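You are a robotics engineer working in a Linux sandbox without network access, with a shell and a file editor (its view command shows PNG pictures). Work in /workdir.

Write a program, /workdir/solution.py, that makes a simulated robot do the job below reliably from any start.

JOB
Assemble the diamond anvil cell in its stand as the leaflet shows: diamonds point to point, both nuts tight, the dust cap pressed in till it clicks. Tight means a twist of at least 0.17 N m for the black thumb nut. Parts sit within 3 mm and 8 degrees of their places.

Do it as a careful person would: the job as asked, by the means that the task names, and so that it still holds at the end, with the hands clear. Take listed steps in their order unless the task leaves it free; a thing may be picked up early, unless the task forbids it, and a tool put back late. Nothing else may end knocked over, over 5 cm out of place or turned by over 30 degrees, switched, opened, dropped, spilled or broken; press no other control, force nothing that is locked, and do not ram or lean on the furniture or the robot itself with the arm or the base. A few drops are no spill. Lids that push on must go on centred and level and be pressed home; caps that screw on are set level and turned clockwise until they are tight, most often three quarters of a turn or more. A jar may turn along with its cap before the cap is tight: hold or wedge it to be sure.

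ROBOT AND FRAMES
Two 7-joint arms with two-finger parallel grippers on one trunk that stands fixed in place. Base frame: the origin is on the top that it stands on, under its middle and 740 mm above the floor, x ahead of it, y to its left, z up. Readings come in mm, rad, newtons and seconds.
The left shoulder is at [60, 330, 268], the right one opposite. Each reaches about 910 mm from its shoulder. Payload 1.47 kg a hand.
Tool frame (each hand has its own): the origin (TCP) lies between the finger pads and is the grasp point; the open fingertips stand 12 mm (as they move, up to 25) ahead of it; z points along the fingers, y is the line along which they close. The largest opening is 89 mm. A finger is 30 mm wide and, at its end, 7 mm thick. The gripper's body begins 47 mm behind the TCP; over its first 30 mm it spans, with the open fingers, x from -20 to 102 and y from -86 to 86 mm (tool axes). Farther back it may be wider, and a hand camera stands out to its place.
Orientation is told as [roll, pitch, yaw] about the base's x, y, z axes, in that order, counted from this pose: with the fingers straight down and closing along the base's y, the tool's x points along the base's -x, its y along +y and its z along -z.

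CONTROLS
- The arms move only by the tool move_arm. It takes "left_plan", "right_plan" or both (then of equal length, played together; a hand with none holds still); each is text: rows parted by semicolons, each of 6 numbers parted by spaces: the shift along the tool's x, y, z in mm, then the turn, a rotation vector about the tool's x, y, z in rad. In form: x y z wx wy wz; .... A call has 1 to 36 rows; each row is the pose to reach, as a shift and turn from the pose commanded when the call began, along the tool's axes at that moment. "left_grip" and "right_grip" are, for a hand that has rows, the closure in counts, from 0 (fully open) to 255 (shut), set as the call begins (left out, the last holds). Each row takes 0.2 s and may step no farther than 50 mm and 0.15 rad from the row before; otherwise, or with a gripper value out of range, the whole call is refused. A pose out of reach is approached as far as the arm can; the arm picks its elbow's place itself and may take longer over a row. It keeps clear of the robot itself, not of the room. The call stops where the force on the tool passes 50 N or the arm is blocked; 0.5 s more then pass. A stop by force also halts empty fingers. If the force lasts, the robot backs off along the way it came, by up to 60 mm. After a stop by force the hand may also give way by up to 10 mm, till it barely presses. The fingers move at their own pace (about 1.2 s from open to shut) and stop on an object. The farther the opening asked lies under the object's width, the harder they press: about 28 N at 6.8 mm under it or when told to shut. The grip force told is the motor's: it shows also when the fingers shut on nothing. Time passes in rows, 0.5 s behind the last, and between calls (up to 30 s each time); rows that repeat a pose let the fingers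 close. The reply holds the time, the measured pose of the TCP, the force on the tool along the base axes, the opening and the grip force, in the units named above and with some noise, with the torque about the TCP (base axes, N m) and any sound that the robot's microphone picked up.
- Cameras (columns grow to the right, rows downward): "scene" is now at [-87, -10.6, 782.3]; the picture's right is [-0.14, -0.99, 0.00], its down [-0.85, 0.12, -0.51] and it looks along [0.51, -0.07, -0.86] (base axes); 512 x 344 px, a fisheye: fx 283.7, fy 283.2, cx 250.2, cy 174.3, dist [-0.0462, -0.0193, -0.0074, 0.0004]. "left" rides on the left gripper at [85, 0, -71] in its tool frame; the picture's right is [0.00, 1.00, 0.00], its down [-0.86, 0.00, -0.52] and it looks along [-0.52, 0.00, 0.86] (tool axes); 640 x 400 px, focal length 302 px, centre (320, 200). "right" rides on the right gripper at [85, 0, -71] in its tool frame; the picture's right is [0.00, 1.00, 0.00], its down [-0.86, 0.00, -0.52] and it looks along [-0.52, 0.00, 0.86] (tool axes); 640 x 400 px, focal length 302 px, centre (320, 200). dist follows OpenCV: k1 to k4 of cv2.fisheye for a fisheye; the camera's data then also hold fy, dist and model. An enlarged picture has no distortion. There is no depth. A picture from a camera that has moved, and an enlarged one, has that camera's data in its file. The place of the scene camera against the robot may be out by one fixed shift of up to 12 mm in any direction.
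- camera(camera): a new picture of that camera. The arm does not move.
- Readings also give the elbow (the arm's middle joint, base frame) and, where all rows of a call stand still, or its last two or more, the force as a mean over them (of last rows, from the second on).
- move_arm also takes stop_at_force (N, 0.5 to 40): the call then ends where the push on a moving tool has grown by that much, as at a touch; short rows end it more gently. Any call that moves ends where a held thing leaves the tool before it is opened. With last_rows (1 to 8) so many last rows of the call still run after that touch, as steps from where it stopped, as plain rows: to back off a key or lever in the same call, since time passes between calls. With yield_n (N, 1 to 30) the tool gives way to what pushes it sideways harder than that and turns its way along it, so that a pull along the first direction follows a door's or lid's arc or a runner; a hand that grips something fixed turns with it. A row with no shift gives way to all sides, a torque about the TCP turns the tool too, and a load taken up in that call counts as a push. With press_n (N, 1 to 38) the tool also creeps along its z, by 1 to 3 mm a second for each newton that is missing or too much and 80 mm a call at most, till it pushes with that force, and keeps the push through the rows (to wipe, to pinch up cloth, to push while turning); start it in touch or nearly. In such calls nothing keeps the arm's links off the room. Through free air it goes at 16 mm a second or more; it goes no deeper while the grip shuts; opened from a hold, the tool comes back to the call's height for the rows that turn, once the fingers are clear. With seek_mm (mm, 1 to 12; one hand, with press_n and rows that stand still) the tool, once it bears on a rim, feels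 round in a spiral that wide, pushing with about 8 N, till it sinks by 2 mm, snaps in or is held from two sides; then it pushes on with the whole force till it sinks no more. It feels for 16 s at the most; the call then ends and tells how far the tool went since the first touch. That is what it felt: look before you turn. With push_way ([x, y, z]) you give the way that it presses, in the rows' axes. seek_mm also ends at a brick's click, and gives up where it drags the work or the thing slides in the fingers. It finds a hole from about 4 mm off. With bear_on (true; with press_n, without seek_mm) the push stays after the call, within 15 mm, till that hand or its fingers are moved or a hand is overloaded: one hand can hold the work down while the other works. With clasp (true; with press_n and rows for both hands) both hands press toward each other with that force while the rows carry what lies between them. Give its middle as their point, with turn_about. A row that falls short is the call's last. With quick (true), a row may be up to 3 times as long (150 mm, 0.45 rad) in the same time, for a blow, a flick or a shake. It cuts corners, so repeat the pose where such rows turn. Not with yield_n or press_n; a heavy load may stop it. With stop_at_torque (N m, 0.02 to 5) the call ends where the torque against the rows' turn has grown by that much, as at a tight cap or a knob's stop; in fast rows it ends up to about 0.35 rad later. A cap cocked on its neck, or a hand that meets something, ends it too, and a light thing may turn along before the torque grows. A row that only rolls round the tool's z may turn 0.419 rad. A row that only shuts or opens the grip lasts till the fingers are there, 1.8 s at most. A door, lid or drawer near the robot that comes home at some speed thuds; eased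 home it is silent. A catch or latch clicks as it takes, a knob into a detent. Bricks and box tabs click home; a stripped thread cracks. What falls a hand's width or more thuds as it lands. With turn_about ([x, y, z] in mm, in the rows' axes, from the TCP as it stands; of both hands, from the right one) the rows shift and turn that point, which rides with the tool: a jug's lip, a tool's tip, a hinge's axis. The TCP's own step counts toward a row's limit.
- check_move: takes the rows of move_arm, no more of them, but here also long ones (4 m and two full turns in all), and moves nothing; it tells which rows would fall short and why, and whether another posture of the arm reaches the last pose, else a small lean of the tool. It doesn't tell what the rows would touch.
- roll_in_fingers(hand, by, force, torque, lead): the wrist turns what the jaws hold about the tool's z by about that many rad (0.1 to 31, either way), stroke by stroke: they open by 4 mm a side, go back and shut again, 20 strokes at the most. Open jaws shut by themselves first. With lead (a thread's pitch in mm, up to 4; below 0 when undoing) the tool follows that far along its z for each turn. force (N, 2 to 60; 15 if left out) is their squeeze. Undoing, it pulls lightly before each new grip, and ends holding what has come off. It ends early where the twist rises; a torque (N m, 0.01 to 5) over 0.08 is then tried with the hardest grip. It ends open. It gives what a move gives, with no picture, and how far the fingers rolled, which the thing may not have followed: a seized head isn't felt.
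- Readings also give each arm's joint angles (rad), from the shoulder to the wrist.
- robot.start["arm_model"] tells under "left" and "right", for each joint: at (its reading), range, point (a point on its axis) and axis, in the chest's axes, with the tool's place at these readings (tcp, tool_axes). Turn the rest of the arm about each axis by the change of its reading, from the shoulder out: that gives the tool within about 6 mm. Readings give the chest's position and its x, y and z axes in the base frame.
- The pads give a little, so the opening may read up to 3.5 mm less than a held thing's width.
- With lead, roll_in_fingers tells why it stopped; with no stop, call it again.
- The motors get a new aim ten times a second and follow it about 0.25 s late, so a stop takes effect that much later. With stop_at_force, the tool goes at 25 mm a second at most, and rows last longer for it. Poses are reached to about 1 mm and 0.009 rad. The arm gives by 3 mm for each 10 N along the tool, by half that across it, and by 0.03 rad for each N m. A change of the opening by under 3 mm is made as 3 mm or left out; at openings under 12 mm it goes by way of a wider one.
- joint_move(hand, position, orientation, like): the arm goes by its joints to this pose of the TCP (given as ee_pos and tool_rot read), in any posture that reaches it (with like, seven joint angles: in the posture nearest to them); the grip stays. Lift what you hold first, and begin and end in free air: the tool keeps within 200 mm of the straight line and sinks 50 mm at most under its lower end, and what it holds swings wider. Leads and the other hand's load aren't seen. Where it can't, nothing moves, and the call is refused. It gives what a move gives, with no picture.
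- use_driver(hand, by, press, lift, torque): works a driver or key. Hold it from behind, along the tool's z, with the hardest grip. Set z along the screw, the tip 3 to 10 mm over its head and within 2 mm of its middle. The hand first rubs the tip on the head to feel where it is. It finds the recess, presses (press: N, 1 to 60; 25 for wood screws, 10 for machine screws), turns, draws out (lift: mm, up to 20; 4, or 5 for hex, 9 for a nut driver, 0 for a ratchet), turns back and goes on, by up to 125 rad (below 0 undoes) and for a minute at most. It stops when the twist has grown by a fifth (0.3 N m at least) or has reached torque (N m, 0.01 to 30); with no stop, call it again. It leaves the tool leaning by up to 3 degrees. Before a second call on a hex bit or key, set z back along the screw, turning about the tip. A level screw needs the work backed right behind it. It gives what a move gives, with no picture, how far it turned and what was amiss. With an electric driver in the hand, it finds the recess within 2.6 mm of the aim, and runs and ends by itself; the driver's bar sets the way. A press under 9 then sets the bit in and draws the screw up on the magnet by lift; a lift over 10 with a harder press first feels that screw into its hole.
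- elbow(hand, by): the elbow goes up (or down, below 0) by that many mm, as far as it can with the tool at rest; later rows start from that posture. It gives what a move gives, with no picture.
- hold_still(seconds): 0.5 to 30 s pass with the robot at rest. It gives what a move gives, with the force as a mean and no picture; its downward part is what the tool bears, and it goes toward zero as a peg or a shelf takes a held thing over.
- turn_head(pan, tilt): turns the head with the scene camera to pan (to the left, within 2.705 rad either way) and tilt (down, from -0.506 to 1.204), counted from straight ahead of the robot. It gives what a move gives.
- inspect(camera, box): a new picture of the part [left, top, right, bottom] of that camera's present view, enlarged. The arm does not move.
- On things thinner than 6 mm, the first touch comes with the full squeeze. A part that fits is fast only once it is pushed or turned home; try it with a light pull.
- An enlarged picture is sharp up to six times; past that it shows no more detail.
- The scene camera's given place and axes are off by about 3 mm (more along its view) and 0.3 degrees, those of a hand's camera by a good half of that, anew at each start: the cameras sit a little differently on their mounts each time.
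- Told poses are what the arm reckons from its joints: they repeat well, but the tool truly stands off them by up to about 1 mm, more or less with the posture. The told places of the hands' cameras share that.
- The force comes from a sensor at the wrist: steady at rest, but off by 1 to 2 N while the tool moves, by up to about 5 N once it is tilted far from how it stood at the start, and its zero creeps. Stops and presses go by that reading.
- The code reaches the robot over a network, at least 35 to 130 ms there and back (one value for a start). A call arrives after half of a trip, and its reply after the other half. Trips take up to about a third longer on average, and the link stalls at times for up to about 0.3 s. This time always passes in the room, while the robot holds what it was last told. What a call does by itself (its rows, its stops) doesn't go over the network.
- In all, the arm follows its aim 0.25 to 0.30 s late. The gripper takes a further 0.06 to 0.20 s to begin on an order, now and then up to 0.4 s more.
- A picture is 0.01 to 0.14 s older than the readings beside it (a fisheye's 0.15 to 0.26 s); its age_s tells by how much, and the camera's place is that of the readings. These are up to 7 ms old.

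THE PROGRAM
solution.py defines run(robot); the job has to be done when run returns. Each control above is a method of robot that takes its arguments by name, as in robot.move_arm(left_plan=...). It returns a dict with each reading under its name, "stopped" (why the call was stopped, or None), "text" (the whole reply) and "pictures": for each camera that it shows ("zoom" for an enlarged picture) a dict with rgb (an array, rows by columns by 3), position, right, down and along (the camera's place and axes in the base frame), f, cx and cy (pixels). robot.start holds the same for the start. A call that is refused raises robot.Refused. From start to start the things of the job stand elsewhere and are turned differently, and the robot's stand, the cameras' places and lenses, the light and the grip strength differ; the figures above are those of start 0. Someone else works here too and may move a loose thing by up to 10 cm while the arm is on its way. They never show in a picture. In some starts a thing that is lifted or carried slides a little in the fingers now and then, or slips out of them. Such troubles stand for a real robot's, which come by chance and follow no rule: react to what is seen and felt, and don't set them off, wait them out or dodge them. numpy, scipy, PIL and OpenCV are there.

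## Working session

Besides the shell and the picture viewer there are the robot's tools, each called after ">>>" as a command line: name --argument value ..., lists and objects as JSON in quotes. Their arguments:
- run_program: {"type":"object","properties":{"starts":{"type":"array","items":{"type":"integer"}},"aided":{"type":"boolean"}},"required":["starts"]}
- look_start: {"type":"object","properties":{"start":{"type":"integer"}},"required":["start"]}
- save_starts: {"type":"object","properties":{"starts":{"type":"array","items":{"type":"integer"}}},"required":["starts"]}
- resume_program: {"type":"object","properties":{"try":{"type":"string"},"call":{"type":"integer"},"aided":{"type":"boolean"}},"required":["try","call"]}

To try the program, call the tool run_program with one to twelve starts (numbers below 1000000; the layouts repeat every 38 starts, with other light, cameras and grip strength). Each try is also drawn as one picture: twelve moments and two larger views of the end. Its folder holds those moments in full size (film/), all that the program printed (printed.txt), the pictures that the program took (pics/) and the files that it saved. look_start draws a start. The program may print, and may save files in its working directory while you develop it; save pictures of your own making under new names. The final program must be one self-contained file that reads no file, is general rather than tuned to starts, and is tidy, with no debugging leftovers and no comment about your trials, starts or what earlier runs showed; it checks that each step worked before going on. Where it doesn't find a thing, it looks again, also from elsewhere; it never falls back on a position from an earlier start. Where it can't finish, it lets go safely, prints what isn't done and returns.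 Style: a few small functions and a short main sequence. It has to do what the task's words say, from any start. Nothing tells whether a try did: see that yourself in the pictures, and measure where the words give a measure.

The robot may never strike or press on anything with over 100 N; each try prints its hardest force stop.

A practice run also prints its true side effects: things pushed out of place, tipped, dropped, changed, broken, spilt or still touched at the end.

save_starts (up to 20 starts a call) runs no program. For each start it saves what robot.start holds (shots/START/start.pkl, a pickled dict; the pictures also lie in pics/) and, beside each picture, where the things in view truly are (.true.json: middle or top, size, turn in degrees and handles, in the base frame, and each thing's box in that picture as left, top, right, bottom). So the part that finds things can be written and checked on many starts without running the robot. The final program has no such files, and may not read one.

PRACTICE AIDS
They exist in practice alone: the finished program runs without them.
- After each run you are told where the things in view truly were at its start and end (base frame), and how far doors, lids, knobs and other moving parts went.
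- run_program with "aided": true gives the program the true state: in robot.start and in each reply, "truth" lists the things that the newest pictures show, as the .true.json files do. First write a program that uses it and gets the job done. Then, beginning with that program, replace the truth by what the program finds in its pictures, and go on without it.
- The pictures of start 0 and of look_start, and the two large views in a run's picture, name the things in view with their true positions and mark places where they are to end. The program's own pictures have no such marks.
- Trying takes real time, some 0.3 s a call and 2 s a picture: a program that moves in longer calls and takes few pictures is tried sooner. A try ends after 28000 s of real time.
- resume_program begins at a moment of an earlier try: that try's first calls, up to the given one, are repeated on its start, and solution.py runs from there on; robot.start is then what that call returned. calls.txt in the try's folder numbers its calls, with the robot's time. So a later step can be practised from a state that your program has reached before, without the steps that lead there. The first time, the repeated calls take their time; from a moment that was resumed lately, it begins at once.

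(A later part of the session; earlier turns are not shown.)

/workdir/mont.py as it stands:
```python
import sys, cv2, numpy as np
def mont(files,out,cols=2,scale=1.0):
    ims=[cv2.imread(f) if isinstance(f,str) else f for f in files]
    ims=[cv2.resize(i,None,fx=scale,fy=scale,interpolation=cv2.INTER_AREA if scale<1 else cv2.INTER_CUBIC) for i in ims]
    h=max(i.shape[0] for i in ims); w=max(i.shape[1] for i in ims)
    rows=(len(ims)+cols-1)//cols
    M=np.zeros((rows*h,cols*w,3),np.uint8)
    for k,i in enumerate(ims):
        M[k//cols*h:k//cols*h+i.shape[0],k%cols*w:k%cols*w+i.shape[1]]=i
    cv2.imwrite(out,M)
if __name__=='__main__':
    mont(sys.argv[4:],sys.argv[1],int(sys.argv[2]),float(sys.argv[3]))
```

```bash
cd /workdir && cat src/i_hands.py src/j_main.py
```

```text
# ---------------------------------------------------------------- handling

SPARE = 6
DETOUR = 9
PITCHES = np.radians(np.arange(-90, 181, 15))
Hold = namedtuple("Hold", "pose width cost")


def spins(solid):
    """The turns about its own axis that leave a part as it was."""
    return [spin(a) for a in np.linspace(0, 2 * PI, 2 if solid in PLATENS else 24, endpoint=False)]


def holds(solid, pitches):
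    """Ways to have a part between the fingers: the tool's pose when the part stands upright at the origin."""
    kind, (low, high) = KINDS[solid], KINDS[solid].band
    axis, end = np.outer(np.arange(low + 0.25, high, 0.5), UP), tip(kind.width)
    for pitch, across, deep in product(pitches, (0, 5, -5, 9, -9, 12, -12), (-1, 0, 1, 2, 3.5, 5)):
        T = tool((0, 0, max(high - 5, (low + high) / 2)), 0, pitch) @ pose((across, 0, deep - end))
        x, _, z = apply(inv(T), axis).T
        grip = 0.5 * np.clip(np.minimum(15 - abs(x), end - z) / 3, 0, 1).sum() + 1.5
        if grip > 3.5 and (solid is not STUDDED or pitch == across == 0 and grip < kind.bite + 0.1):
            yield Hold(T, kind.width, 0.5 * max(0, kind.bite - grip) + 0.02 * deep + 0.05 * abs(across))
    if solid is STUDDED:
        yield from [Hold(tool((STUD_X, 0, 72), s * PI / 2), 5.8, 3) for s in SIDES]
    if len(pitches) > 1 and solid not in PLATENS:
        z = solid.pieces[0][:, 2]
        for across, deep in product((0, 6, -6, 11, -11), (-3, -1, 1, 3)):
            T = tool((0, 0, (z.min() + z.max()) / 2), 0, PI / 2) @ spin(PI / 2) @ pose((across, 0, deep - end))
            yield Hold(T, np.ptp(z), 4 - deep + 0.05 * abs(across))


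def seatings(bench, arms, hold):
    """Options for putting a part that is held in this way into its seat."""
    solid, seat = bench.step.solid, moved_to(bench.stand, bench.seat[:3, 3])
    askew, aside = PI - tilt(hold.pose), norm(inv(hold.pose)[:2, 3])
    if abs(hold.pose[2, 1]) > 0.2 or solid is NUT and (askew > 0.06 or aside > 1.6):
        return []
    return [option for turn in spins(solid)
            for option in bench.options(arms, seat @ turn @ hold.pose, hold.width + SPARE, 6 * askew, turn)]


def restings(solid, hold):
    """Ways to set a held part down at the origin: the tool's poses, with a cost for how far from upright it will lie."""
    for pitch in np.radians(np.arange(-45, 76, 5)):
        T = tool((0, 0, 0), 0, pitch)
        part = Thing(solid, T @ inv(hold.pose))
        quarters = round(tilt(part.pose) / (PI / 2))
        askew = abs(tilt(part.pose) - quarters * PI / 2)
        quarters %= 2 if solid in EITHER_WAY_UP else 4
        wobble = askew / (0.33 if quarters else KINDS[solid].steady + 1e-6)
        if wobble < 1 and (quarters or solid is not PIN):
            yield 2 * DETOUR * quarters + 3 * wobble ** 2, shifted(T, (*-part.at[:2], -part.points()[:, 2].min()))


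def grasps(bench, part, pitches):
    """Options for picking a part up, each with its hold and whether it can go straight to its seat from there."""
    arms, bare = bench.nearest_arms(part.at), Ground([])
    T = part.pose @ moved_to(bench.step.pose, (0, 0, 0))
    if part.solid not in PLATENS:
        lean = min((0, PI / 2, PI), key=lambda level: abs(level - tilt(T)))
        T = pose(part.at) @ spin(heading(T[:3, 2])) @ pose(turn=(0, lean if abs(lean - tilt(T)) < 0.09 else tilt(T), 0))
    frames = [T @ end @ turn for turn in spins(part.solid) for end in [pose(), FLIP][:1 + (part.solid in EITHER_WAY_UP)]]
    for hold in holds(part.solid, pitches):
        options = [option for frame in frames if frame[2, 2] > -0.1 or part.solid not in EITHER_WAY_UP
                   for option in bench.options(arms, frame @ hold.pose, hold.width + SPARE, hold.cost)]
        if not any(option.cost < 2 * TOUCH for option in options):
            continue
        direct = min([option.cost for option in seatings(bench, arms[:1], hold)], default=np.inf)
        detour = DETOUR + min([cost + bare.crowding(T, hold.width) for cost, T in restings(part.solid, hold)], default=np.inf)
        for option in options:
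            blame = 6 * sum(alike(option.pose, T) for T in bench.failed_grasps)
            yield option._replace(cost=option.cost + min(direct, detour) + blame, detail=(hold, direct < detour))


def let_go(bench, arm, rise=20):
    """Open the fingers a little and draw them up. What they held lies loose from then on."""
    arm.grip(arm.opening + SPARE)
    bench.add(*arm.held)
    arm.load = None
    arm.go(shifted(arm.aim, rise * UP), stride=8)


def take_hold(bench, part):
    """Close a hand on a part. Gives its arm, and whether the part can go straight to its seat in this hold."""
    try:
        _, arm, T, (hold, direct) = bench.choose(grasps(bench, part, [0]), 3)
    except Trouble:
        _, arm, T, (hold, direct) = bench.choose(grasps(bench, part, PITCHES), 3 * TOUCH)
    bench.failed_grasps.append(T)
    way_in = unit(UP - T[2, 1] * T[:3, 1])
    bench.travel(arm, shifted(T, max(30, part.points()[:, 2].max() + 40 - T[2, 3]) * way_in), hold.width + SPARE)
    if arm.feel(T, 5) and norm(arm.pose[:3, 3] - T[:3, 3]) > 2.5:
        raise Trouble("the fingers met something on the way down")
    arm.grip(0)
    if abs(arm.opening - hold.width) > 2.5:
        let_go(bench, arm)
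        raise Trouble("the fingers did not close on it")
    held = inv(arm.pose) @ T @ inv(hold.pose) @ moved_to(bench.step.pose, (0, 0, 0))
    arm.load = Thing(part.solid, shifted(held, (0, -(inv(arm.pose) @ T)[1, 3], 0)))
    bench.failed_grasps.pop()
    return arm, direct


def pick_up(bench, part):
    """Take hold of a part and lift it, but not with the cell hanging on it."""
    arm, direct = take_hold(bench, part)
    start, in_cell = arm.aim, apart(part.at, bench.stand[:3, 3]) < 45
    if arm.feel(shifted(start, 25 * UP), (8 if part.solid in PLATENS else 4) if in_cell else 40):
        arm.feel(start, 8)
        let_go(bench, arm)
        raise Trouble("it is stuck")
    return arm, direct


def check_hold(bench, arm):
    """See how the part really sits between the fingers."""
    solid, expected = arm.load.solid, arm.pose @ arm.load.pose
    views = [arm.view(expected[:3, 3], 60 if solid in PLATENS else 40 if solid is PIN else 22)]
    matches = [fit(solid, views, shifted(expected, -slide * UP), 0.7, (0.5, 0.5, 1, 0.01, 0.01, 0.01)) for slide in range(10)]
    match = max([*matches, sharpen(solid, views, expected, 0.32, 6)],
                key=lambda m: m.score - norm((m.pose - expected)[:3, 3]) - 60 * tilt(inv(expected) @ m.pose))
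    if not convincing(match, views):
        raise Trouble("it has moved in the fingers")
    arm.load.pose = inv(arm.pose) @ match.pose


def present_hold(bench, arm):
    return Hold(moved_to(bench.step.pose, (0, 0, 0)) @ inv(arm.load.pose), arm.opening, 0)


def landings(bench, arm):
    """Options for setting the held part down on a free spot. One that stays on its side must be easy to right from there."""
    hold, solid = present_hold(bench, arm), arm.load.solid
    spots = bench.ground.free_spots(arm.pose[:3, 3], 70 if solid in (*PLATENS, PIN) else 42)
    for (cost, T), (way, spot), turn in product(restings(solid, hold), spots, spins(None)):
        for option in bench.options([arm], shifted(turn @ T, spot), hold.width + SPARE, cost + way):
            lying = option.pose @ inv(hold.pose)
            righting = bench.options([arm], tool(lying[:3, 3] + 32 * UP, heading(lying[:3, 2]) + PI, -0.3), 30)
            later = min([2 * DETOUR, *(o.cost for o in righting)]) if abs(lying[2, 2]) < 0.5 else 0
            yield option._replace(cost=option.cost + later)


def set_down(bench, arm):
    """Put the held part down, as nearly upright as can be."""
    T = bench.choose(landings(bench, arm), np.inf).pose
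    bench.travel(arm, shifted(T, (TALLEST_PART if bench.lost else 30) * UP))
    arm.feel(shifted(T, 5 * UP), 4) or arm.feel(shifted(T, -8 * UP), 3, 1.2)


def empty_hands(bench):
    for arm in bench.arms:
        if arm.load:
            arm.grip(0)
        if arm.load:
            set_down(bench, arm)
            let_go(bench, arm)


def lower(arm, height):
    """Bring the held part down till the tool is at this height; where it lands on a rim, feel round for the hole."""
    for _ in range(3):
        if not arm.feel(moved_to(arm.aim, (*arm.aim[:2, 3], height - 7)), 4, 2):
            raise Trouble("it met nothing in its seat")
        if arm.pose[2, 3] < height + 1.5:
            return
        arm.play([arm.aim] * 3, press_n=8, seek_mm=3, push_way=list(-arm.aim[2, :3]))
    raise Trouble("it does not go into its seat")


def insert(bench, arm):
    """Carry the held part over the cell, check both in pictures and lower it into its seat."""
    solid, centre = arm.load.solid, bench.stand[:3, 3] + 40 * UP
    _, _, T, turn = bench.choose(seatings(bench, [arm], present_hold(bench, arm)))
    T = viewpoint(centre, 180, lean_and_yaw(T)[1], 0.26)
    bench.travel(arm, shifted(T, max(0, *bench.clearances(arm, [T]) - T[2, 3]) * UP))
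    check_hold(bench, arm)
    view = arm.view(centre, 65).without(arm.held)
    view.blockers = bench.cell
    follow_stand(bench, [view])
    T = bench.choose([o for o in seatings(bench, [arm], present_hold(bench, arm)) if np.allclose(o.detail, turn)]).pose
    bench.travel(arm, shifted(T, (KINDS[solid].run + 10) * UP))
    lower(arm, T[2, 3] + PROUD.get(solid, 0))


# ---------------------------------------------------------------- the job

THREAD_PITCH, NUT_TWIST, CAP_PUSH = 1, 0.25, 38
TRIES = 24


def in_its_seat(bench, part):
    """Whether a part stands squarely in its seat; a nut or the cap may still stand proud."""
    off = inv(bench.seat) @ part.pose
    upright = abs(off[2, 2]) if part.solid in EITHER_WAY_UP else off[2, 2]
    square = part.solid not in PLATENS or abs(off[1, 0]) < 0.06
    return square and upright > np.cos(0.1) and norm(off[:2, 3]) < 2.3 and -2.3 < off[2, 3] < PROUD.get(part.solid, 0) + 2.3


def screw(arm, travel):
    """Turn the nut between the fingers down by so many mm at the most. Tells whether it got tight."""
    left = 2 * PI * travel / THREAD_PITCH
    while left > 0.5:
        reply = arm.read(arm.robot.roll_in_fingers(hand=arm.name, by=min(left, 31), lead=THREAD_PITCH, torque=NUT_TWIST))
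        arm.load = None
        if reply["stopped"]:
            return "torque asked for" in reply["stopped"]
        left -= max(reply["fingers rolled"], 1)
    return False


def place(bench):
    """Look at the present step's part: tick it off if it sits in its place, else bring it nearer to that."""
    part = next_part(bench)
    if not in_its_seat(bench, part) and norm(part.at - bench.seat[:3, 3]) < 15:
        follow_stand(bench, bench.look(bench.stand[:3, 3] + 40 * UP, 65))
    seated, proud = in_its_seat(bench, part), part.at[2] - bench.seat[2, 3]
    if seated and (part.solid is not NUT or proud < 1.8):
        bench.done.append(bench.step)
        bench.remap()
        return
    arm, direct = (take_hold if seated else pick_up)(bench, part)
    if not seated:
        (insert if direct else set_down)(bench, arm)
    if direct and part.solid is NUT:
        screw(arm, (proud if seated else PROUD[NUT]) - 0.4)
        bench.add(Thing(NUT, bench.seat))
    let_go(bench, arm)


def tighten(bench):
    """Tighten a nut. Both are run down first, since one alone would rock the platen on the diamonds."""
    follow_stand(bench, bench.look(bench.stand[:3, 3] + 70 * UP, 60))
    arm, square = take_hold(bench, Thing(NUT, bench.seat))
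    if square and screw(arm, 2.5):
        bench.fastened.append(bench.step)
    arm.load = None
    let_go(bench, arm)


def press_home(bench):
    """Press on the cap with shut fingers, and listen for its click."""
    follow_stand(bench, bench.look(bench.stand[:3, 3] + 70 * UP, 60))
    top = bench.seat[:3, 3] + (9.3 + tip(0)) * UP
    _, arm, T, _ = bench.choose([option for turn in spins(CAP)
                                 for option in bench.options(bench.nearest_arms(top), moved_to(turn @ FLIP, top), 0)])
    bench.travel(arm, shifted(T, 20 * UP), 0)
    if not arm.feel(shifted(T, -5 * UP), 3, 2) or arm.pose[2, 3] > top[2] + 5:
        raise Trouble("the fingers did not come down on it")
    arm.play([arm.aim] * 16, press_n=CAP_PUSH)
    if not arm.heard_click:
        arm.play([along(arm.aim, 2)] * 4)
    arm.play(arm.path([along(arm.aim, -40)], 8, 0.1))
    if any(arm.heard_click for arm in bench.arms):
        bench.fastened.append(bench.step)


JOB = [*[(place, step) for step in STEPS[:-1]], *[(tighten, step) for step in STEPS[-3:-1]],
       (place, STEPS[-1]), (press_home, STEPS[-1])]


def outstanding(bench):
    return [(action, step) for action, step in JOB if step not in (bench.done if action is place else bench.fastened)]


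def attempt(robot, bench, action):
    """Tells whether an action went without trouble. After a trouble the bench has to be looked over afresh."""
    try:
        action(bench)
        return True
    except (Trouble, robot.Refused) as trouble:
        print(f"{KINDS[bench.step.solid].name}: {trouble}")
        bench.lost = True
        return False


def withdraw(bench):
    empty_hands(bench)
    bench.use(None)


def run(robot):
    bench, tries = Bench(robot), {}
    while left := outstanding(bench):
        tries = {job: tries.get(job, 0) + (job == left[0]) for job in left}
        if tries[left[0]] > TRIES:
            break
        action, bench.step = left[0]
        attempt(robot, bench, survey if bench.lost else action)
    if not any(attempt(robot, bench, withdraw) for _ in range(TRIES)):
        print("Not done: the hands are not clear")
    for action, step in left:
        print("Not done:", action.__name__.replace("_", " "), KINDS[step.solid].name)
```

```bash
cd /workdir && cat src/b_solid.py src/c_models.py src/d_vision.py
```

```text
# ---------------------------------------------------------------- shapes

ALONG = (np.arange(8) + 0.5) / 8


def line(a, b, piece=12):
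    """A straight edge as pieces of eight points each."""
    n = int(np.ceil(norm(np.subtract(b, a)) / piece - 0.25)) or 1
    return np.add(a, ((np.arange(n)[:, None] + ALONG) / n)[..., None] * np.subtract(b, a))


def circle(x, y, z, r):
    n = 16 if r > 6.2 else 8
    a = (np.arange(n)[:, None] + ALONG) * 2 * PI / n
    return np.stack([x + r * np.cos(a), y + r * np.sin(a), z + 0 * a], -1)


def rectangle(x, y, z, dx, dy):
    c = [(x - dx, y - dy, z), (x + dx, y - dy, z), (x + dx, y + dy, z), (x - dx, y + dy, z)]
    return np.concatenate([line(c[i - 1], c[i]) for i in range(4)])


class Solid:
    """Turned pieces (x, y, outline of r and z), blocks (x, y, half x, half y, foot, top) and marks on them."""

    def __init__(self, turned=(), blocks=(), marks=()):
        self.turned = [(x, y, np.array(o, float)) for x, y, o in turned]
        self.blocks = list(blocks)
        edges = list(marks) + [circle(x, y, z, r) for x, y, o in self.turned for r, z in o if r > 0]
        edges += [rectangle(x, y, top, dx, dy) for x, y, dx, dy, _, top in blocks]
        self.creases = np.concatenate(edges)
        self.pieces = [np.concatenate([circle(x, y, z, r)[:, 0] for r, z in o]) for x, y, o in self.turned]
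        self.pieces += [np.array([(x + s * dx, y + t * dy, z) for s, t in CORNERS for z in ends])
                        for x, y, dx, dy, *ends in blocks]
        self.face = self.blocks[0][5] if blocks else 0
        self.sections = [self.section(o) for _, _, o in self.turned]

    @staticmethod
    def section(outline):
        """The filled outline on a grid of 0.1 mm, a little shrunk, and the height of its first row."""
        foot = outline[:, 1].min() - 0.5
        cells = np.round((outline - (0, foot)) * 10).astype(np.int32)
        grid = cv2.fillPoly(np.zeros(cells.max(0)[::-1] + 5, np.uint8), [cells], 1)
        return cv2.erode(grid, np.ones((5, 5), np.uint8)) > 0, foot

    def contains(self, p):
        hit = np.zeros(p.shape[:-1], bool)
        for (x, y, _), (grid, foot) in zip(self.turned, self.sections):
            r = np.minimum(np.hypot(p[..., 0] - x, p[..., 1] - y) * 10 + 0.5, grid.shape[1] - 1)
            hit |= grid[np.clip((p[..., 2] - foot) * 10 + 0.5, 0, len(grid) - 1).astype(int), r.astype(int)]
        for x, y, dx, dy, foot, top in self.blocks:
            hit |= (abs(p - (x, y, (foot + top) / 2)) < (dx - 0.15, dy - 0.15, (top - foot) / 2 - 0.15)).all(-1)
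        return hit

    def hides(self, points, eye, depths=np.geomspace(0.4, 30, 16)):
        return self.contains(points[:, None] + depths[:, None] * unit(eye - points)[:, None]).any(1)

    def edges(self, eye):
        """The pieces of edge that show from a point of view."""
        edges = [self.creases]
        for x, y, outline in self.turned:
            for (r, top), (r2, foot) in zip(outline, outline[1:]):
                if r == r2 and top - foot > 3:
                    half = np.arccos(min(1, r / max(apart(eye, (x, y)), 1e-6)))
                    for a in heading(eye - (x, y, 0)) + np.array([half, -half]):
                        at = (x + r * np.cos(a), y + r * np.sin(a))
                        edges.append(line((*at, foot), (*at, top), 6))
        edges = np.concatenate(edges)
        return edges[~self.hides(edges[:, [1, 6]].reshape(-1, 3), eye).reshape(-1, 2).any(1)]



class Thing:
    """A solid at a pose."""

    def __init__(self, solid, T):
        self.solid, self.pose = solid, T

    @property
    def at(self):
        return self.pose[:3, 3]

    def pieces(self, grown=0):
        return [apply(self.pose, p + grown * unit(p - p.mean(0))) for p in self.solid.pieces]

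    def points(self, grown=0):
        return np.concatenate(self.pieces(grown))


def turned(*outline, marks=()):
    return Solid([(0, 0, outline)], marks=marks)


def post(x, y, r, top, foot=8):
    return x, y, [(0, top), (r, top), (r, foot), (0, foot)]


def mirrored(*upper):
    """An outline whose lower half mirrors this upper half."""
    return [*upper, *[(r, -z) for r, z in upper[::-1]]]


STUD_X, PIN_XY = 34, 16.5
PIN_HOLES = [circle(s * PIN_XY, s * PIN_XY, 12, 4.3) for s in SIDES]
GUIDES = Solid([], [*[(s * 51, 0, 3, 16, 19, 25) for s in SIDES], *[(s * 35, t * 30, 7, 3, 19, 25) for s, t in CORNERS]],
               [*[line((s * 45.5, -16, 22.5), (s * 45.5, 16, 22.5)) for s in SIDES],
                *[line((s * 28, t * 24.5, 22.5), (s * 42, t * 24.5, 22.5)) for s, t in CORNERS]])
STAND = Solid([], [(0, 0, 69.5, 49.5, 0, 18), *GUIDES.blocks])
STUDDED = Solid([(s * STUD_X, 0, [(0, 76.3), (2, 76.3), (2.9, 75.3), (2.9, 12), (0, 12)]) for s in SIDES],
                [(0, 0, 45, 24, 0, 12)], [circle(0, 0, 12, 11.3), *PIN_HOLES])
DRILLED = Solid([], [(0, 0, 45, 24, 0, 12)],
                [circle(0, 0, 12, 4.85), *[circle(s * STUD_X, 0, 12, 3.65) for s in SIDES], *PIN_HOLES])
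ROCKER = turned((0, 3), (8.35, 3), (8.35, 5.3), (9, 6), (11, 6), (11, -4.8), (9.8, -6), (0, -6))
ANVIL = turned(*mirrored((0, 7), (7, 7), (8, 6)), marks=[circle(0, 0, 7.05, 5.85)])
GASKET = turned(*mirrored((0, 0.1), (3.5, 0.1), (3.5, 1.9), (8.35, 1.9), (8.35, 5.8), (9.55, 7.1), (11.7, 7.1), (12, 6.6)))
SPRING = turned(*mirrored((3.45, 3.5), (4.35, 4.5), (7.8, 4.5)), marks=[circle(0, 0, s * 1.5, 7.8) for s in SIDES])
NUT = turned((3.35, 6.4), (4.35, 7.5), (12.2, 7.5), (12.5, 7), (12.5, -2.2), (12.2, -2.7), (7, -2.7), (7, -7.5),
             (4.35, -7.5), (3.35, -6.4))
CAP = turned((0, 9.3), (7.5, 9.3), (9, 7.8), (9, -3.3), (4.7, -3.3), (4.7, -8.2), (3.7, -9.3), (0, -9.3))
PIN = turned(*mirrored((0, 30), (2.7, 30), (4, 28)))

PIN_HOLDERS, CAP_CUP = [(64, 72), (64, 24)], (-48, -72)
ANVIL_BOARD = Solid([*[post(x, y, 7.3, 22) for x, y in PIN_HOLDERS], post(*CAP_CUP, 9, 16), post(8, 24, 9, 12),
                     *[post(x, y, 2.5, 16) for x in (8, 64) for y in (-24, -72)]], [(0, 0, 100, 100, 0, 8)])
PLATEN_BOARD = Solid([], [(0, 0, 100, 65, 0, 8)])
BASKET = Solid([], [(0, 0, 150, 115, 0, 90)])
LEAFLET_RIM = Solid(marks=[line((0, -210, 0), (0, 210, 0)), *[line((0, s * 210, 0), (110, s * 210, 180)) for s in SIDES]])
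LEAFLET = Solid([], [(x + 4, 0, 4, 214, 1.3 * x, 1.6 * x + 14) for x in range(0, 200, 8)])
CART = Solid([post(-88.7, -186.4, 13.5, 162, 0)], [(0, -330, 450, 150, 0, 115), (0, -165, 450, 17, 0, 1)])
ROBOT = Solid([*[post(60, s * 330, r, top, 0) for s in SIDES for r, top in ((64, 12), (46, 330))], post(0, 0, 55, 700, 0)])

# width: between the fingers; band: the stretch of its axis that they can grip; bite: how much of that is free at its seat;
# run: how far it slides to its seat; steady: the tilt from which it drops back upright;
# score: the least that its edges score in a picture; colours: see View.tints.
Kind = namedtuple("Kind", "name width band bite run steady score colours")
GOLD, STEEL = (0.17, -0.45, 0.3), (0.02, 0.06, -0.7)
KINDS = {
    STUDDED: Kind("studded platen", 48, (0, 12), 7, 6, 0.15, 70, []),
    DRILLED: Kind("drilled platen", 48, (0, 12), 9, 31, 0.15, 70, []),
    ROCKER: Kind("brass rocker", 22, (-4.8, 6), 6, 4, 0.6, 40, [(0.26, -0.69, -0.28)]),
    ANVIL: Kind("diamond anvil", 16, (-6, 6), 6, 5, 0.5, 26, [STEEL, GOLD]),
    GASKET: Kind("copper gasket", 24, (-6.6, 6.6), 9, 7, 0.6, 45, [(0.62, -0.57, -0.52)]),
    PIN: Kind("guide pin", 8, (-28, 28), 10, 9, 0, 15, []),
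    SPRING: Kind("spring stack", 15.6, (-4.5, 4.5), 6.5, 19, 0.6, 26, [(-0.19, 0.41, -1.0)]),
    NUT: Kind("thumb nut", 25, (-2.2, 7), 8, 9, 0.4, 40, [(0.04, 0.06, -1.15)]),
    CAP: Kind("dust cap", 18, (-3.3, 7.8), 7, 6, 0.18, 22, [(1.03, -0.06, -0.36)]),
}
PLATENS, EITHER_WAY_UP = (STUDDED, DRILLED), (GASKET, SPRING, PIN)
PROUD = {NUT: 6.5, CAP: 1.4}  # how far over its seat a part stands before it is screwed or pressed home

# The leaflet's steps: each part and its seat in the stand's frame.
STEPS = [
    Thing(STUDDED, pose((0, 0, 19))),
    Thing(ROCKER, pose((0, 0, 33))),
    Thing(ANVIL, pose((0, 0, 43))),
    Thing(GASKET, pose((0, 0, 52))),
    Thing(ANVIL, pose((0, 0, 61)) @ FLIP),
    *[Thing(PIN, pose((s * PIN_XY, s * PIN_XY, 52))) for s in SIDES],
    Thing(DRILLED, pose((0, 0, 65))),
    *[Thing(SPRING, pose((s * STUD_X, 0, 81.5))) for s in SIDES],
    *[Thing(NUT, pose((s * STUD_X, 0, 93.9))) for s in SIDES],
    Thing(CAP, pose((0, 0, 80.5))),
]

# ---------------------------------------------------------------- seeing

class View:
    """A picture from an arm's camera, with the things that stand in its way."""

    def __init__(self, picture, arm):
        self.rgb, self.arm = picture["rgb"].astype(np.float32), arm
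        self.f, self.middle = picture["f"], np.array([picture["cx"], picture["cy"]]) - 0.5
        self.told = pose(picture["position"])
        self.told[:3, :3] = Rotation.from_matrix(np.transpose([picture[k] for k in ("right", "down", "along")])).as_matrix()
        self.blockers = []
        self.clear = np.pad(np.ones(np.subtract(self.rgb.shape[:2], 8), np.uint8), 4)

    @property
    def camera(self):
        return self.told @ self.arm.mount

    def project(self, points):
        p = apply(inv(self.camera), points)
        return self.middle + self.f * p[..., :2] / np.maximum(p[..., 2:], 1)

    def sample(self, pixels, image=None):
        flat = pixels.reshape(len(pixels), -1, 2).astype(np.float32)
        found = cv2.remap(self.rgb if image is None else image, flat, None, cv2.INTER_LINEAR,
                          borderMode=cv2.BORDER_REPLICATE)
        return found.reshape(*pixels.shape[:-1], *found.shape[2:])

    def outline(self, points):
        """The pixels that the hull of these points takes up."""
        hull = cv2.convexHull(self.project(points).clip(-3e4, 3e4).round().astype(np.int32))
        return cv2.fillConvexPoly(np.zeros_like(self.clear), hull, 1) > 0

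    def without(self, things, grown=3):
        """The same view with these things masked out."""
        view = copy.copy(self)
        for piece in [p for thing in things for p in thing.pieces(grown)]:
            view.clear = view.clear * ~self.outline(piece)
        return view

    def covers(self, points):
        pixels = self.project(points).clip(0, np.subtract(self.clear.shape[::-1], 1)).astype(int)
        return self.clear[pixels[..., 1], pixels[..., 0]] > 0

    def shows(self, points):
        """Which of these points lie in the picture, with nothing known in front of them."""
        seen = self.covers(points)
        for thing in self.blockers:
            back = inv(thing.pose)
            seen &= ~thing.solid.hides(apply(back, points), apply(back, self.camera[:3, 3]), np.r_[1:20:2, 20:100:5])
        return seen

    def edges(self, solid, T):
        """The solid's visible pieces of edge, in its own frame."""
        edges = solid.edges(apply(inv(T), self.camera[:3, 3]))
        return edges[self.shows(apply(T, edges[:, [0, 7]].reshape(-1, 3))).reshape(-1, 2).all(1)]

    def plan(self, centre, half, cell):
        """The picture as it falls on a level grid, and which of the grid's points it covers."""
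        points, blur = grid(centre, half, cell), 0.4 * cell * self.f / norm(self.camera[:3, 3] - centre)
        return self.sample(self.project(points), cv2.GaussianBlur(self.rgb, (0, 0), blur)), self.covers(points)

    def tints(self):
        """Redness, blueness and lightness of each pixel, against the table's colour."""
        r, g, b = np.moveaxis(np.log(cv2.GaussianBlur(self.rgb, (0, 0), 0.8) / self.arm.white + 0.08), -1, 0)
        return np.stack([r - g, b - g, (r + g + b) / 3], -1)


def edge_maps(image, seen):
    """How plainly an edge runs across each of eight directions at each pixel, below 0 where there is none."""
    image = cv2.GaussianBlur(np.log(image + 15), (0, 0), 0.7)
    down, across = np.gradient(image, axis=(0, 1))
    slopes = [norm(down * np.cos(a) + across * np.sin(a), axis=-1) for a in np.arange(8) * PI / 8]
    maps = [np.maximum(slopes[k] - slopes[k - 4], 0) for k in range(8)]
    return np.array([(m / (m + 0.06) - 0.25) * seen for m in maps], np.float32)


def search(solid, views, turns, centre, reach, rises, cell, face=None):
    """For each rotation the place near centre where the solid's edges match best, best first."""
    n, middle = round(reach / cell), centre + (face or solid.face) * UP
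    half = reach + 1.5 * norm(solid.creases, axis=-1).max() + 2 * max(np.abs(rises))
    maps = [edge_maps(*view.plan(middle, half, cell)) for view in views]
    size, found = maps[0].shape[1], []
    for turn in turns:
        T, total = moved_to(turn, centre), 0
        for view, m in zip(views, maps):
            eye = view.camera[:3, 3] - middle
            points = apply(T, solid.edges(apply(inv(T), eye + middle))[:, 1::2]) - middle
            flat = (eye + (points - eye) * eye[2] / (eye[2] - points[..., 2:]))[..., :2] / cell
            steady = abs(points[..., 2]) * reach < 2 * cell * eye[2]
            run = np.gradient(flat, axis=1)[steady]
            way = np.round(np.arctan2(run[:, 0], -run[:, 1]) * 8 / PI).astype(int) % 8
            slides = np.round(np.outer(rises, -eye[:2] / eye[2]) / cell).astype(int)
            k = n + np.abs(slides).max()
            at = np.clip(np.round(flat[steady]).astype(int) + size // 2 - k, 0, size - 2 * k - 1)
            windows = np.lib.stride_tricks.sliding_window_view(m, (2 * k + 1,) * 2, (1, 2))
            score = np.tensordot(norm(run, axis=1).astype(np.float32) * cell, windows[way, at[:, 0], at[:, 1]], 1)
            total = total + np.array([score[a:a + 2 * n + 1, b:b + 2 * n + 1] for a, b in slides + k - n])
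        z, x, y = np.unravel_index(total.argmax(), total.shape)
        found.append((total.max(), shifted(T, ((x - n) * cell, (y - n) * cell, rises[z]))))
    return [T for _, T in sorted(found, key=lambda f: -f[0])]


def match_edges(view, points, slack):
    """Look across each piece of edge for the real one: its normal, how far off it lies (px) and how plain it is."""
    pixels = view.project(points)
    scale = view.f / norm(points.mean((0, 1)) - view.camera[:3, 3])
    normals = unit(np.gradient(pixels, axis=1))[..., ::-1] * (1, -1)
    steps = np.arange(-np.ceil(5 * slack * scale) - 8, np.ceil(5 * slack * scale) + 9) / 2
    colours = view.sample(pixels[:, :, None] + steps[:, None] * normals[:, :, None]).mean(1)
    width = max(1.6, 0.5 * slack * scale)
    slope = norm(ndimage.gaussian_filter1d(colours, width, axis=1, order=1, mode="nearest"), axis=-1) * (width + 2)
    contrast = slope / (ndimage.gaussian_filter1d(colours.mean(-1), 2 * width, axis=1, mode="nearest") + 15)
    plain = (contrast ** 2 / (contrast ** 2 + 0.05 ** 2))[:, 1:-1]
    left, mid, right = slope[:, :-2], slope[:, 1:-1], slope[:, 2:]
    offsets = steps[1:-1] + 0.25 * (right - left) / np.maximum(2 * mid - left - right, 1e-6)
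    merit = (mid > left) & (mid >= right)
    merit = merit * plain * np.exp(-0.5 * (offsets / max(slack * scale, 0.9)) ** 2)
    best = merit.argmax(1)[:, None]
    merit, offsets = np.take_along_axis(merit, best, 1)[:, 0], np.take_along_axis(offsets, best, 1)[:, 0]
    return normals[:, 3:5].mean(1), np.where(merit > 0, offsets, 0), merit, norm(pixels[:, 7] - pixels[:, 0], axis=1) / scale


def nudged(T, step):
    """A pose shifted by step[:3] and turned about its own origin by step[3:], along the base's axes."""
    return moved_to(pose(turn=step[3:]) @ T, T[:3, 3] + step[:3])


def edge_equations(view, solid, T, slack):
    """Weighted linear equations for a nudge of the solid and of the camera, and the edges' merits and lengths."""
    points = apply(T, view.edges(solid, T))
    if len(points) < 3:
        return np.zeros((0, 13)), np.zeros(0), np.zeros(0)
    normals, offsets, merit, lengths = match_edges(view, points, slack)
    mid = points[:, 3:5].mean(1)
    p = apply(inv(view.camera), mid)
    own = view.f / p[:, 2:] * np.c_[normals, -(normals * p[:, :2]).sum(1) / p[:, 2]]
    pull = own @ view.camera[:3, :3].T
    rows = np.c_[pull, np.cross(mid - T[:3, 3], pull), -own, -np.cross(p, own), offsets]
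    return rows * (np.sqrt(merit) * p[:, 2] / view.f / max(slack, 0.1))[:, None], merit, lengths


Match = namedtuple("Match", "solid pose score share")
LOOSE, LEVEL = (5, 5, 5, 0.5, 0.5, 0.5), (20, 20, 0.005, 1e-5, 1e-5, 0.2)


def fit(solid, views, T, slack=0.8, free=LOOSE):
    """Draw a pose onto the pictures' edges, from about slack away; free is how far it may shift and turn."""
    moved, stiff = np.zeros(6), np.diag(1 / np.square(free))
    for s in [*np.geomspace(slack, 0.15, 7), 0.12, 0.12]:
        rows, merit, lengths = map(np.concatenate, zip(*[edge_equations(v, solid, T, s) for v in views]))
        step = np.linalg.solve(rows[:, :6].T @ rows[:, :6] + stiff, rows[:, :6].T @ rows[:, 12] - stiff @ moved)
        T, moved = nudged(T, step), moved + step
    return Match(solid, T, (merit - 0.35) @ lengths, merit @ lengths / max(lengths.sum(), 1))


def best(matches):
    return max(matches, key=lambda match: match.score, default=None)


def fit_mount(arm, views, T):
    """Work out where a camera truly sits on its hand, from views all round the stand. Gives the stand's pose."""
    arm.mount = pose()
    moved, stiff = np.zeros(12), np.diag(1 / np.square([*LEVEL, 3, 3, 3, 0.005, 0.005, 0.005]))
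    for slack in [*np.geomspace(3, 0.15, 14), 0.12, 0.12]:
        rows, merit, lengths = map(np.concatenate, zip(*[edge_equations(v, GUIDES, T, slack) for v in views]))
        step = np.linalg.solve(rows[:, :12].T @ rows[:, :12] + stiff, rows[:, :12].T @ rows[:, 12] - stiff @ moved)
        T, moved = nudged(T, step[:6]), moved + step
        arm.mount = pose(moved[6:9], moved[9:])
    if merit @ lengths < 0.6 * lengths.sum():
        raise Trouble("the pictures of the stand do not agree")
    return T


def find_level(solid, views, centre, reach, swing):
    """A large thing that stands on the table within reach of centre, turned by up to swing either way."""
    coarse = search(solid, views, map(spin, np.arange(-swing, swing, 0.03)), np.array([*centre, 0.0]), reach, [0], 4)
    finer = [search(solid, views, [T @ spin(a) for a in (-0.02, 0, 0.02)], T[:3, 3], 40, [0], 2.5)[0] for T in coarse[:3]]
    return best(fit(solid, views, T, 2.5, LEVEL) for T in finer)


def unlike(tints, colours):
    """Squared distance of tints from the nearest of some colours, in units of their usual spread."""
    return np.min([(((tints - colour) / (0.1, 0.1, 0.3)) ** 2).sum(-1) for colour in colours], 0)


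def blots(view, things, colours):
    """For each pixel, how surely it has one of these colours instead of that of the known thing or table there."""
    tints = view.tints()
    expected = np.zeros_like(tints)
    slabs = [p for thing in things for p in thing.pieces() if np.ptp(p[:, 0]) > 40]
    for piece in sorted(slabs, key=lambda p: p[:, 2].max()):
        inside = view.outline(piece) & (view.clear > 0)
        if inside.any():
            expected[inside] = np.median(tints[inside], 0)
    return np.clip(np.sqrt(unlike(tints, [expected])) - np.sqrt(unlike(tints, colours)), 0, 2) / 2


def texture(view):
    """For each pixel, how surely an edge runs through it."""
    slope = norm(np.gradient(view.tints(), axis=(0, 1)), axis=(0, 3))
    return slope ** 2 / (slope ** 2 + 0.04 ** 2)


def convincing(match, views):
    """Whether most of a part's edges were found, with its own colour between them. A pin's must end where it does."""
    colours, core = KINDS[match.solid].colours, Thing(match.solid, match.pose).points(-1.5)
    least = len(views) * KINDS[match.solid].score
    if core[:, 2].min() < -2 or match.score < least:
        return False
    if match.solid is PIN and len(views) > 1:
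        beyond = best(fit(PIN, views, along(match.pose, 15 * s), 0.15, [1e-3] * 6) for s in SIDES)
        return match.share > 0.62 and (abs(match.pose[2, 2]) > 0.95 or max(beyond.score / 0.57, 70) < match.score)
    if not colours or match.share > 0.66 or match.score > 1.4 * least and match.share > 0.52:
        return match.share > 0.52
    return match.share > 0.45 and np.mean(np.concatenate([unlike(v.tints()[v.outline(core)], colours) for v in views]) < 8) > 0.5


def attitudes(solid):
    """The rotations in which a loose part may be found."""
    if solid in PLATENS:
        return [spin(a) for a in np.arange(0, PI, 0.06)]
    return leanings(np.linspace(0, PI / 2, 7) if solid in EITHER_WAY_UP else np.linspace(0, PI, 13), 0.26)


def sharpen(solid, views, T, lean, reach):
    """The best match close to a pose, leaning from it by up to so much."""
    turns = [turn @ T for turn in leanings(np.linspace(0, lean, 5), lean / 4)]
    found = search(solid, views, turns, T[:3, 3], reach, np.linspace(-reach, reach, 11), reach / 8)
    return best(fit(solid, views, T, reach / 6) for T in found[:4])


def strips(view, centre, width, count=3):
    """The ends, as pixels, of the plainest straight strips of this width near a point."""
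    scale, found = view.f / norm(centre - view.camera[:3, 3]), []
    length, across, half = np.arange(-55, 56), np.arange(-28, 28, 0.25), round(2 * width)
    for angle in np.arange(0, PI, 0.025):
        ahead, aside = scale * spin(angle)[:2, :2]
        pixels = view.project(centre) + length[:, None, None] * ahead + across[:, None] * aside
        slope = norm(ndimage.gaussian_filter(np.log(view.sample(pixels) + 15), (2.5, 1.3, 0), (0, 1, 0)), axis=-1)
        crest = slope >= ndimage.maximum_filter1d(slope, 5)
        edges = ndimage.maximum_filter1d(crest * slope ** 2 / (slope ** 2 + 0.012 ** 2), 3)
        gain = np.cumsum(np.sqrt(edges[:, :-2 * half] * edges[:, 2 * half:]) - 0.25, 0)
        runs = gain - np.minimum.accumulate(gain)
        last, column = np.unravel_index(runs.argmax(), runs.shape)
        found.append((runs.max(), pixels[[gain[:last + 1, column].argmin(), last], column + half]))
    scores = np.array([score for score, _ in found])
    scores *= scores >= ndimage.maximum_filter1d(scores, 9, mode="wrap")
    return [found[k][1] for k in np.argsort(-scores)[:count]]


def rod(views, ends):
    """The pose of a rod from its ends in two views. They count for less along a strip than across it."""
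    rows = []
    for view, pixels in zip(views, ends):
        rays = unit(np.c_[(pixels - view.middle) / view.f, (1, 1)] @ view.camera[:3, :3].T)
        side = unit(np.cross(*rays))
        rows += [[np.r_[n, n @ view.camera[:3, 3]] for n in normals] for normals in ((side, side), 0.1 * np.cross(side, rays))]
    a, b = (np.linalg.lstsq(r[:, :3], r[:, 3], rcond=None)[0] for r in np.swapaxes(rows, 0, 1))
    return pose((a + b) / 2) @ leaning(np.arccos(unit(a - b)[2]), heading(a - b))


def find_fallen_pin(views, centre):
    """The pin's highlights look like its edges, so the match is slid about till the true ones take."""
    first, second = (strips(view, centre, KINDS[PIN].width) for view in views)
    match = best(fit(PIN, views, rod(views, (a, b[::way])), 1) for a, b, way in product(first, second, SIDES))
    for way in [match.pose[:3, 2], *(unit(view.camera[:3, 3] - centre) for view in views)] * 2:
        match = best(fit(PIN, views, shifted(match.pose, slide * way), 0.7) for slide in np.arange(-9, 10, 1.5))
    return match


def find_pin(views, centre):
    """A pin that stands at a point, else one that has fallen near it."""
    turns = leanings(np.linspace(0, 0.2, 5), 0.05)
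    found = search(PIN, views, turns, np.array([*centre[:2], 45]), 10, range(-17, 18), 0.7, face=20)
    match = best(fit(PIN, views, T, 1) for T in found[:8])
    return match if convincing(match, views) else find_fallen_pin(views, centre)


def find_part(solid, views, centre, reach):
    """The likeliest pose of a part within reach of a point."""
    if solid is PIN:
        return find_pin(views, centre)
    if solid in PLATENS:
        return sharpen(solid, views, search(solid, views, attitudes(solid), centre, reach, range(-9, 10, 2), 1.5)[0], 0.32, 7)
    found = search(solid, views, attitudes(solid), centre, reach, range(-9, 10), 0.5)
    rough = best(fit(solid, views, T, 0.6) for T in found[:6])
    end_for_end = along(rough.pose, sum(KINDS[solid].band)) @ FLIP
    return best([rough, *[sharpen(solid, views, T, 0.16, 2) for T in (rough.pose, end_for_end)]])
```

```bash
cd /workdir && cat devlib.py drop.py mk.sh sm ev ed.py; cat dev.py; ls runs | tail -30; df -h . | tail -1
```

```text
import pickle,time,sys,traceback
np.set_printoptions(precision=1, suppress=True, linewidth=170)
LOG=[]; OUT=open('log.txt','w'); SPY=None; T0=time.time()
import builtins
def say(*a): builtins.print(*a,file=OUT,flush=True)
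_print=print
def print(*a,**k):
    if k: _print(*a,**k)
    else: say('!!',*a)
def extras(r): return {k:v for k,v in r.items() if v is not None and v!='row 1' and 'joints allow' not in k and not k.startswith(('left_','right_','truth','pict','text','chest','head','stopped in','stops so far','hardest')) and k!='t'}
class Spy:
    def __init__(s,robot): s.robot=robot; s.start=robot.start; s.Refused=robot.Refused; s.truth=robot.start.get('truth',[]); s.n=0; s.t=0
    def __getattr__(s,k):
        f=getattr(s.robot,k)
        def g(**kw):
            r=f(**kw); s.n+=1; s.last=r; s.t=r.get('t',s.t)
            if r.get('pictures'): s.truth=r.get('truth',s.truth)
            o={a:b for a,b in kw.items() if 'plan' not in a and 'grip' not in a and a!='push_way'}
            if k=='check_move':
                if 'fall short' in r['text']: say('      no:',r['text'][:140].replace('\n',' '))
            elif k not in('camera','inspect','elbow') and (extras(r) or o):
                h=kw.get('hand') or ('left' if 'left_plan' in kw else 'right'); e=extras(r)
                if 'changed by as much' in e.get('stopped',''): e['stopped']='touch'
                say('      #%d'%s.n,k,o,r[h+'_ee_pos'],'F',r[h+'_force'],'w',r[h+'_gripper_width'],e)
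            return r
        return g
def keep(tag,views,**kw):
    LOG.append(tag); pickle.dump(dict(tag=tag,truth=SPY.truth,views=[dict(png=cv2.imencode('.png',v.rgb.astype('u1'))[1],clear=cv2.imencode('.png',v.clear)[1],f=v.f,middle=v.middle,told=v.told,camera=v.camera,white=v.arm.white,blk=pk(v.blockers)) for v in views],**kw),open('k_%03d_%s.pkl'%(len(LOG),tag.replace(' ','_')),'wb'))
    return len(LOG)
def nm(s): return [k for k,v in globals().items() if v is s and k.isupper()][0]
def pk(things): return [(nm(t.solid),t.pose) for t in things]
def show(T): return '%s t%.0f h%.0f'%(T[:3,3],np.degrees(tilt(T)),np.degrees(heading(T[:3,2] if .05<tilt(T)<3.1 else T[:3,0])))
def vs_truth(solid,T):
    w=KINDS[solid].name.split()[0 if solid in PLATENS else -1]; c=apply(T,(0,0,38 if solid is STUDDED else 6 if solid is DRILLED else 1 if solid is ANVIL else 0))
    t=min([t for t in SPY.truth if w in t['name'] and 'size' in t and 'board' not in t['name'] and 'leaflet' not in t['name']],key=lambda t:norm(c-t['centre']),default=None)
    return 'err %s true t%d'%(c-t['centre'],t['tilt']) if t else ''
def around(owner,name):
    def deco(f):
        old=owner[name] if isinstance(owner,dict) else getattr(owner,name)
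        new=lambda *a,**k:f(old,*a,**k)
        if isinstance(owner,dict): owner[name]=new
        else: setattr(owner,name,new)
    return deco
G=globals(); SEEN=[]
@around(G,'convincing')
def _(old,m,views):
    r=old(m,views); SEEN.append((m,r,views)); return r
def seen(): return ' '.join('%s:%.0f/%.2f%s'%(nm(m.solid),m.score,m.share,'' if r else 'x') for m,r,_ in SEEN)
@around(G,'examine')
def _(old,bench,solids,point,expected=None):
    SEEN.clear(); r=old(bench,solids,point,expected)
    n=keep('ex',SEEN[0][2],point=point,expected=expected,matches=[(nm(m.solid),m.pose) for m,_,_ in SEEN],found=r and pk([r])[0])
    say('  examine k%d'%n,point,'->',r and '%s %s %s'%(nm(r.solid),show(r.pose),vs_truth(r.solid,r.pose)),'|',seen()); return r
@around(G,'check_hold')
def _(old,bench,arm):
    SEEN.clear(); a=arm.load.pose
    try: return old(bench,arm)
    finally:
        b=arm.load.pose; n=SEEN and keep('held',SEEN[0][2],hand=arm.pose,before=a,after=b,solid=nm(arm.load.solid),width=arm.opening)
        say('  in hand k%s'%n,b[:3,3]-a[:3,3],np.degrees(rotvec(b@inv(a))),vs_truth(arm.load.solid,arm.pose@b),seen())
@around(G,'follow_stand')
def _(old,bench,views):
    a=bench.stand; n=keep('stand',views,stand=a,done=len(bench.done)); old(bench,views); say('  stand k%d'%n,bench.stand[:3,3]-a[:3,3],'%.2f'%np.degrees(rotvec(bench.stand@inv(a))[2]))
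@around(Bench,'look_round')
def _(old,bench):
    v=old(bench); say('look round k%d'%keep('over',v,things=pk(bench.boards+bench.scenery+bench.loose),stand=bench.stand,done=len(bench.done))); return v
@around(G,'calibrate')
def _(old,bench,arm):
    old(bench,arm); say('mount',arm.name,arm.mount[:3,3],rotvec(arm.mount)*1000,show(bench.stand))
@around(Bench,'choose')
def _(old,bench,options,*a):
    t=time.process_time(); o=old(bench,options,*a); who=sys._getframe(2).f_code.co_name
    if who!='look' or o.cost>8:
        d=' hold phi %.0f at %s w%.0f direct %s'%(180-np.degrees(tilt(o.detail[0].pose)),inv(o.detail[0].pose)[:3,3],o.detail[0].width,o.detail[1]) if who=='take_hold' else ''
        say('   ',who,o.arm.name,'cost %.1f'%o.cost,o.pose[:3,3],'lean',np.degrees(lean_and_yaw(o.pose)[0][:2]),'yaw %.0f'%np.degrees(lean_and_yaw(o.pose)[1]),d,'%.0fs'%(time.process_time()-t))
    return o
@around(G,'attempt')
def _(old,robot,bench,action):
    def act(bench):
        say('== step' if action is not survey else '--',STEPS.index(bench.step) if action is place else action.__name__,nm(bench.step.solid),'call',SPY.n,'t',SPY.t,'real %.0f cpu %.0f'%(time.time()-T0,time.process_time()))
        pickle.dump(dict(boards=pk(bench.boards),scenery=pk(bench.scenery),loose=pk(bench.loose),done=len(bench.done),dones=[STEPS.index(s) for s in bench.done],step=STEPS.index(bench.step),stand=bench.stand,arms=[(a.mount,a.white) for a in bench.arms]),open('state_%04d.pkl'%SPY.n,'wb'))
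        return action(bench)
    return old(robot,bench,act)
@around(G,'run')
def _(old,robot):
    global SPY
    SPY=Spy(robot)
    try: old(SPY)
    except Exception: say(traceback.format_exc()); _print('CRASH')
    say('end t',SPY.t,'real %.0f cpu %.0f'%(time.time()-T0,time.process_time()))

RNG=np.random.default_rng(int(time.time()*1000)%2**31); DROPS={}; CUR=[None]
TRIES=16
@around(Arm,'follow')
def _(old,arm,poses,opening=None):
    if arm.load and len(poses)>9 and DROPS.get(CUR[0],0)>0:
        DROPS[CUR[0]]-=1; k=int(RNG.integers(1,min(len(poses)-4,30))); w=arm.opening
        arm.play(poses[:k]); arm.play(poses[k:k+4],w+12); arm.grip(0); say('  DROP at',poses[k+1][:3,3])
        return 'dropped'
    return old(arm,poses,opening)
@around(G,'attempt')
def _(old,robot,bench,action):
    CUR[0]=bench.step; return old(robot,bench,action)
JOB=[(place,STEPS[k]) for k in (0,1,2,3,4,5,6,7,12)]
for k in (5,6,12,*RNG.choice(5,2)): DROPS[STEPS[k]]=1
#!/bin/bash
# usage: mk.sh [extra files]: core sources + extras -> solution.py
cd /workdir; cat src/[a-z]_*.py "$@" > solution.py; python3 -m py_compile solution.py
#!/bin/bash
# summary of a batch: steps tried, troubles
for d in /workdir/runs/$1_start*; do echo "$(basename $d): $(grep '^== step' $d/log.txt | awk '{print $3}' | uniq -c | awk '{printf "%s ", $1}') | $(grep -c 'Not done' $d/log.txt) undone | $(tail -1 $d/log.txt | cut -c1-60)"; done
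#!/bin/bash
# ev RUN_startS from_pattern nlines : compact log
W=${W:-150} /workdir/lg $1 "$2" | grep -v "'sf': 40" | sed -E "s/ real [0-9]+ cpu.*//; s/ t [0-9.]+$//; s/(-> [A-Z]+ .*) \|.*/\1/; s/None \|.*/None/; s/examine /ex /; s/F \[([^]]*)\]//" | head -${3:-30}
def sub(p,a,b,n=1):
    p=__import__('glob').glob('/workdir/src/%s_*'%p)[0] if len(p)==1 else p
    s=open(p).read(); assert a in s,(p,a); open(p,'w').write(s.replace(a,b) if n==0 else s.replace(a,b,n))
import glob,pickle,time,sys
from types import SimpleNamespace as NS
for _f in sorted(glob.glob('/workdir/src/[a-z]_*.py')): exec(compile(open(_f).read(),_f,'exec'))
from mont import mont
np.set_printoptions(precision=2,suppress=True,linewidth=160)
def draw(view,items=(),col=(0,255,0),gamma=.7,scale=1):
    im=(255*(view.rgb[:,:,::-1]/255)**gamma).astype('u1').copy()
    im=cv2.resize(im,None,fx=scale,fy=scale,interpolation=cv2.INTER_CUBIC)
    for solid,T in items:
        E=view.edges(solid,T)
        if len(E):
          for p in view.project(apply(T,E))[:,1::2].reshape(-1,2):
            cv2.circle(im,tuple(np.round(((p+.5)*scale-.5)*16).astype(int)),10,col,-1,cv2.LINE_AA,4)
    return im
def load(f):
    d=pickle.load(open(f,'rb')); vs=[]
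    for w in d['views']:
        v=View.__new__(View); cam=w.pop('camera'); v.__dict__.update(w); v.arm=NS(mount=inv(v.told)@cam,white=w.get('white')); v.rgb=cv2.imdecode(w['png'],1).astype(np.float32); v.blockers=unpk(w.get('blk',[])); vs.append(v)
        if 'clear' in w: v.clear=cv2.imdecode(w['clear'],0)
        else:
            v.clear=np.pad(np.ones(np.subtract(v.rgb.shape[:2], 8), np.uint8), 4)
            if 'over' in d['tag']:
                for s in SIDES: cv2.fillConvexPoly(v.clear,np.array([(320+s*a,b) for a,b in((122,248),(155,248),(290,400),(130,400),(105,320))],'i4'),0)
    d['views']=vs; d['file']=f
    return d
def loads(pattern): return [load(f) for f in sorted(glob.glob(pattern))]
def show(T): return '%s %s'%(T[:3,3],np.degrees(rotvec(T)))
def things(pattern='runs/015*'):
    M=pickle.load(open('mounts.pkl','rb')); out=[]
    for d in loads(pattern+'/k_*thing.pkl'):
        if len(d['views'])<2: continue
        d['run']=d['file'].split('/')[1]; n=d['thing']['name']; d['kind']=n.split()[0 if 'platen' in n else -1]
        for v in d['views']: v.arm.mount=M[d['run'],d['hand']][0]
        out.append(d)
    return out
def overs():
    D=loads('runs/015*/k_*over*'); M=pickle.load(open('mounts.pkl','rb')); out={}; W={}
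    for l,r in zip(D[::2],D[1::2]):
        run=l['file'].split('/')[1]
        for d in (l,r):
            W[run,d['tag'][5:]]=w=np.median([v.plan(np.array([200,-50,0.]),100,4)[0] for v in d['views']],(0,1,2))
            for v in d['views']: v.arm.mount=M[run,d['tag'][5:]][0]; v.arm.white=w
        out[run]=(l['views']+r['views'],r['truth'])
    return out,W

def unpk(l): return [Thing(globals()[n],T) for n,T in l]
def K(run,n): return load(glob.glob('/workdir/runs/%s/k_%03d_*'%(run,n))[0])
def nm(s): return [k for k,v in globals().items() if v is s and k.isupper() and len(k)>2][0]
def fake_arm(name):
    a=Arm.__new__(Arm); a.name=name; a.side=1 if name=='left' else -1; a.shoulder=np.array([60,330*a.side,268]); a.load=None; a.way_back=[]; a.pose=a.aim=PARKED[name]; a.opening=88; a.winding=0; a.raise_elbow=lambda:0; a.go=lambda *x,**k:0; a.robot=NS(check_move=lambda **k:{'text':''}); return a
def fake_bench(run,call):
    d=pickle.load(open('/workdir/runs/%s/state_%04d.pkl'%(run,call),'rb')); b=Bench.__new__(Bench)
    b.arms=[fake_arm('left'),fake_arm('right')]; b.unparked={b.arms[1]}; b.surveys=1; b.failed_grasps=[]; b.examined=[]; b.lost=False
    b.boards,b.scenery,b.loose,b.done,b.stand=unpk(d['boards']),unpk(d['scenery']),unpk(d['loose']),[STEPS[k] for k in d.get('dones',range(d['done']))],d['stand']; b.step=STEPS[d.get('step',d['done'])]; b.remap(); return b
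def mk(at,lean,yaw): return pose(at,np.radians([*lean,0]))@spin(np.radians(yaw))@FLIP
def post_str(a,T):
    P=a.posture(T); return 'span %.0f bend %.2f wound %.2f strain %.1f'%(norm(P.wrist-a.shoulder),P.bend,wrap(lean_and_yaw(T)[1]-P.easy_yaw),a.strain(T))
025_start11
025_start17
025_start2
025_start4
025_start5
025_start8
026_start2
026_start5
027_start16
027_start2
027_start5
027_start6
027_start7
027_start8
028_start16
028_start2
028_start5
028_start6
028_start7
028_start8
029_start2
030_start14
030_start16
030_start2
030_start3
030_start5
030_start7
030_start8
030_start9
031_start14
/dev/vda        252G  7.1G   75G   9% /
```

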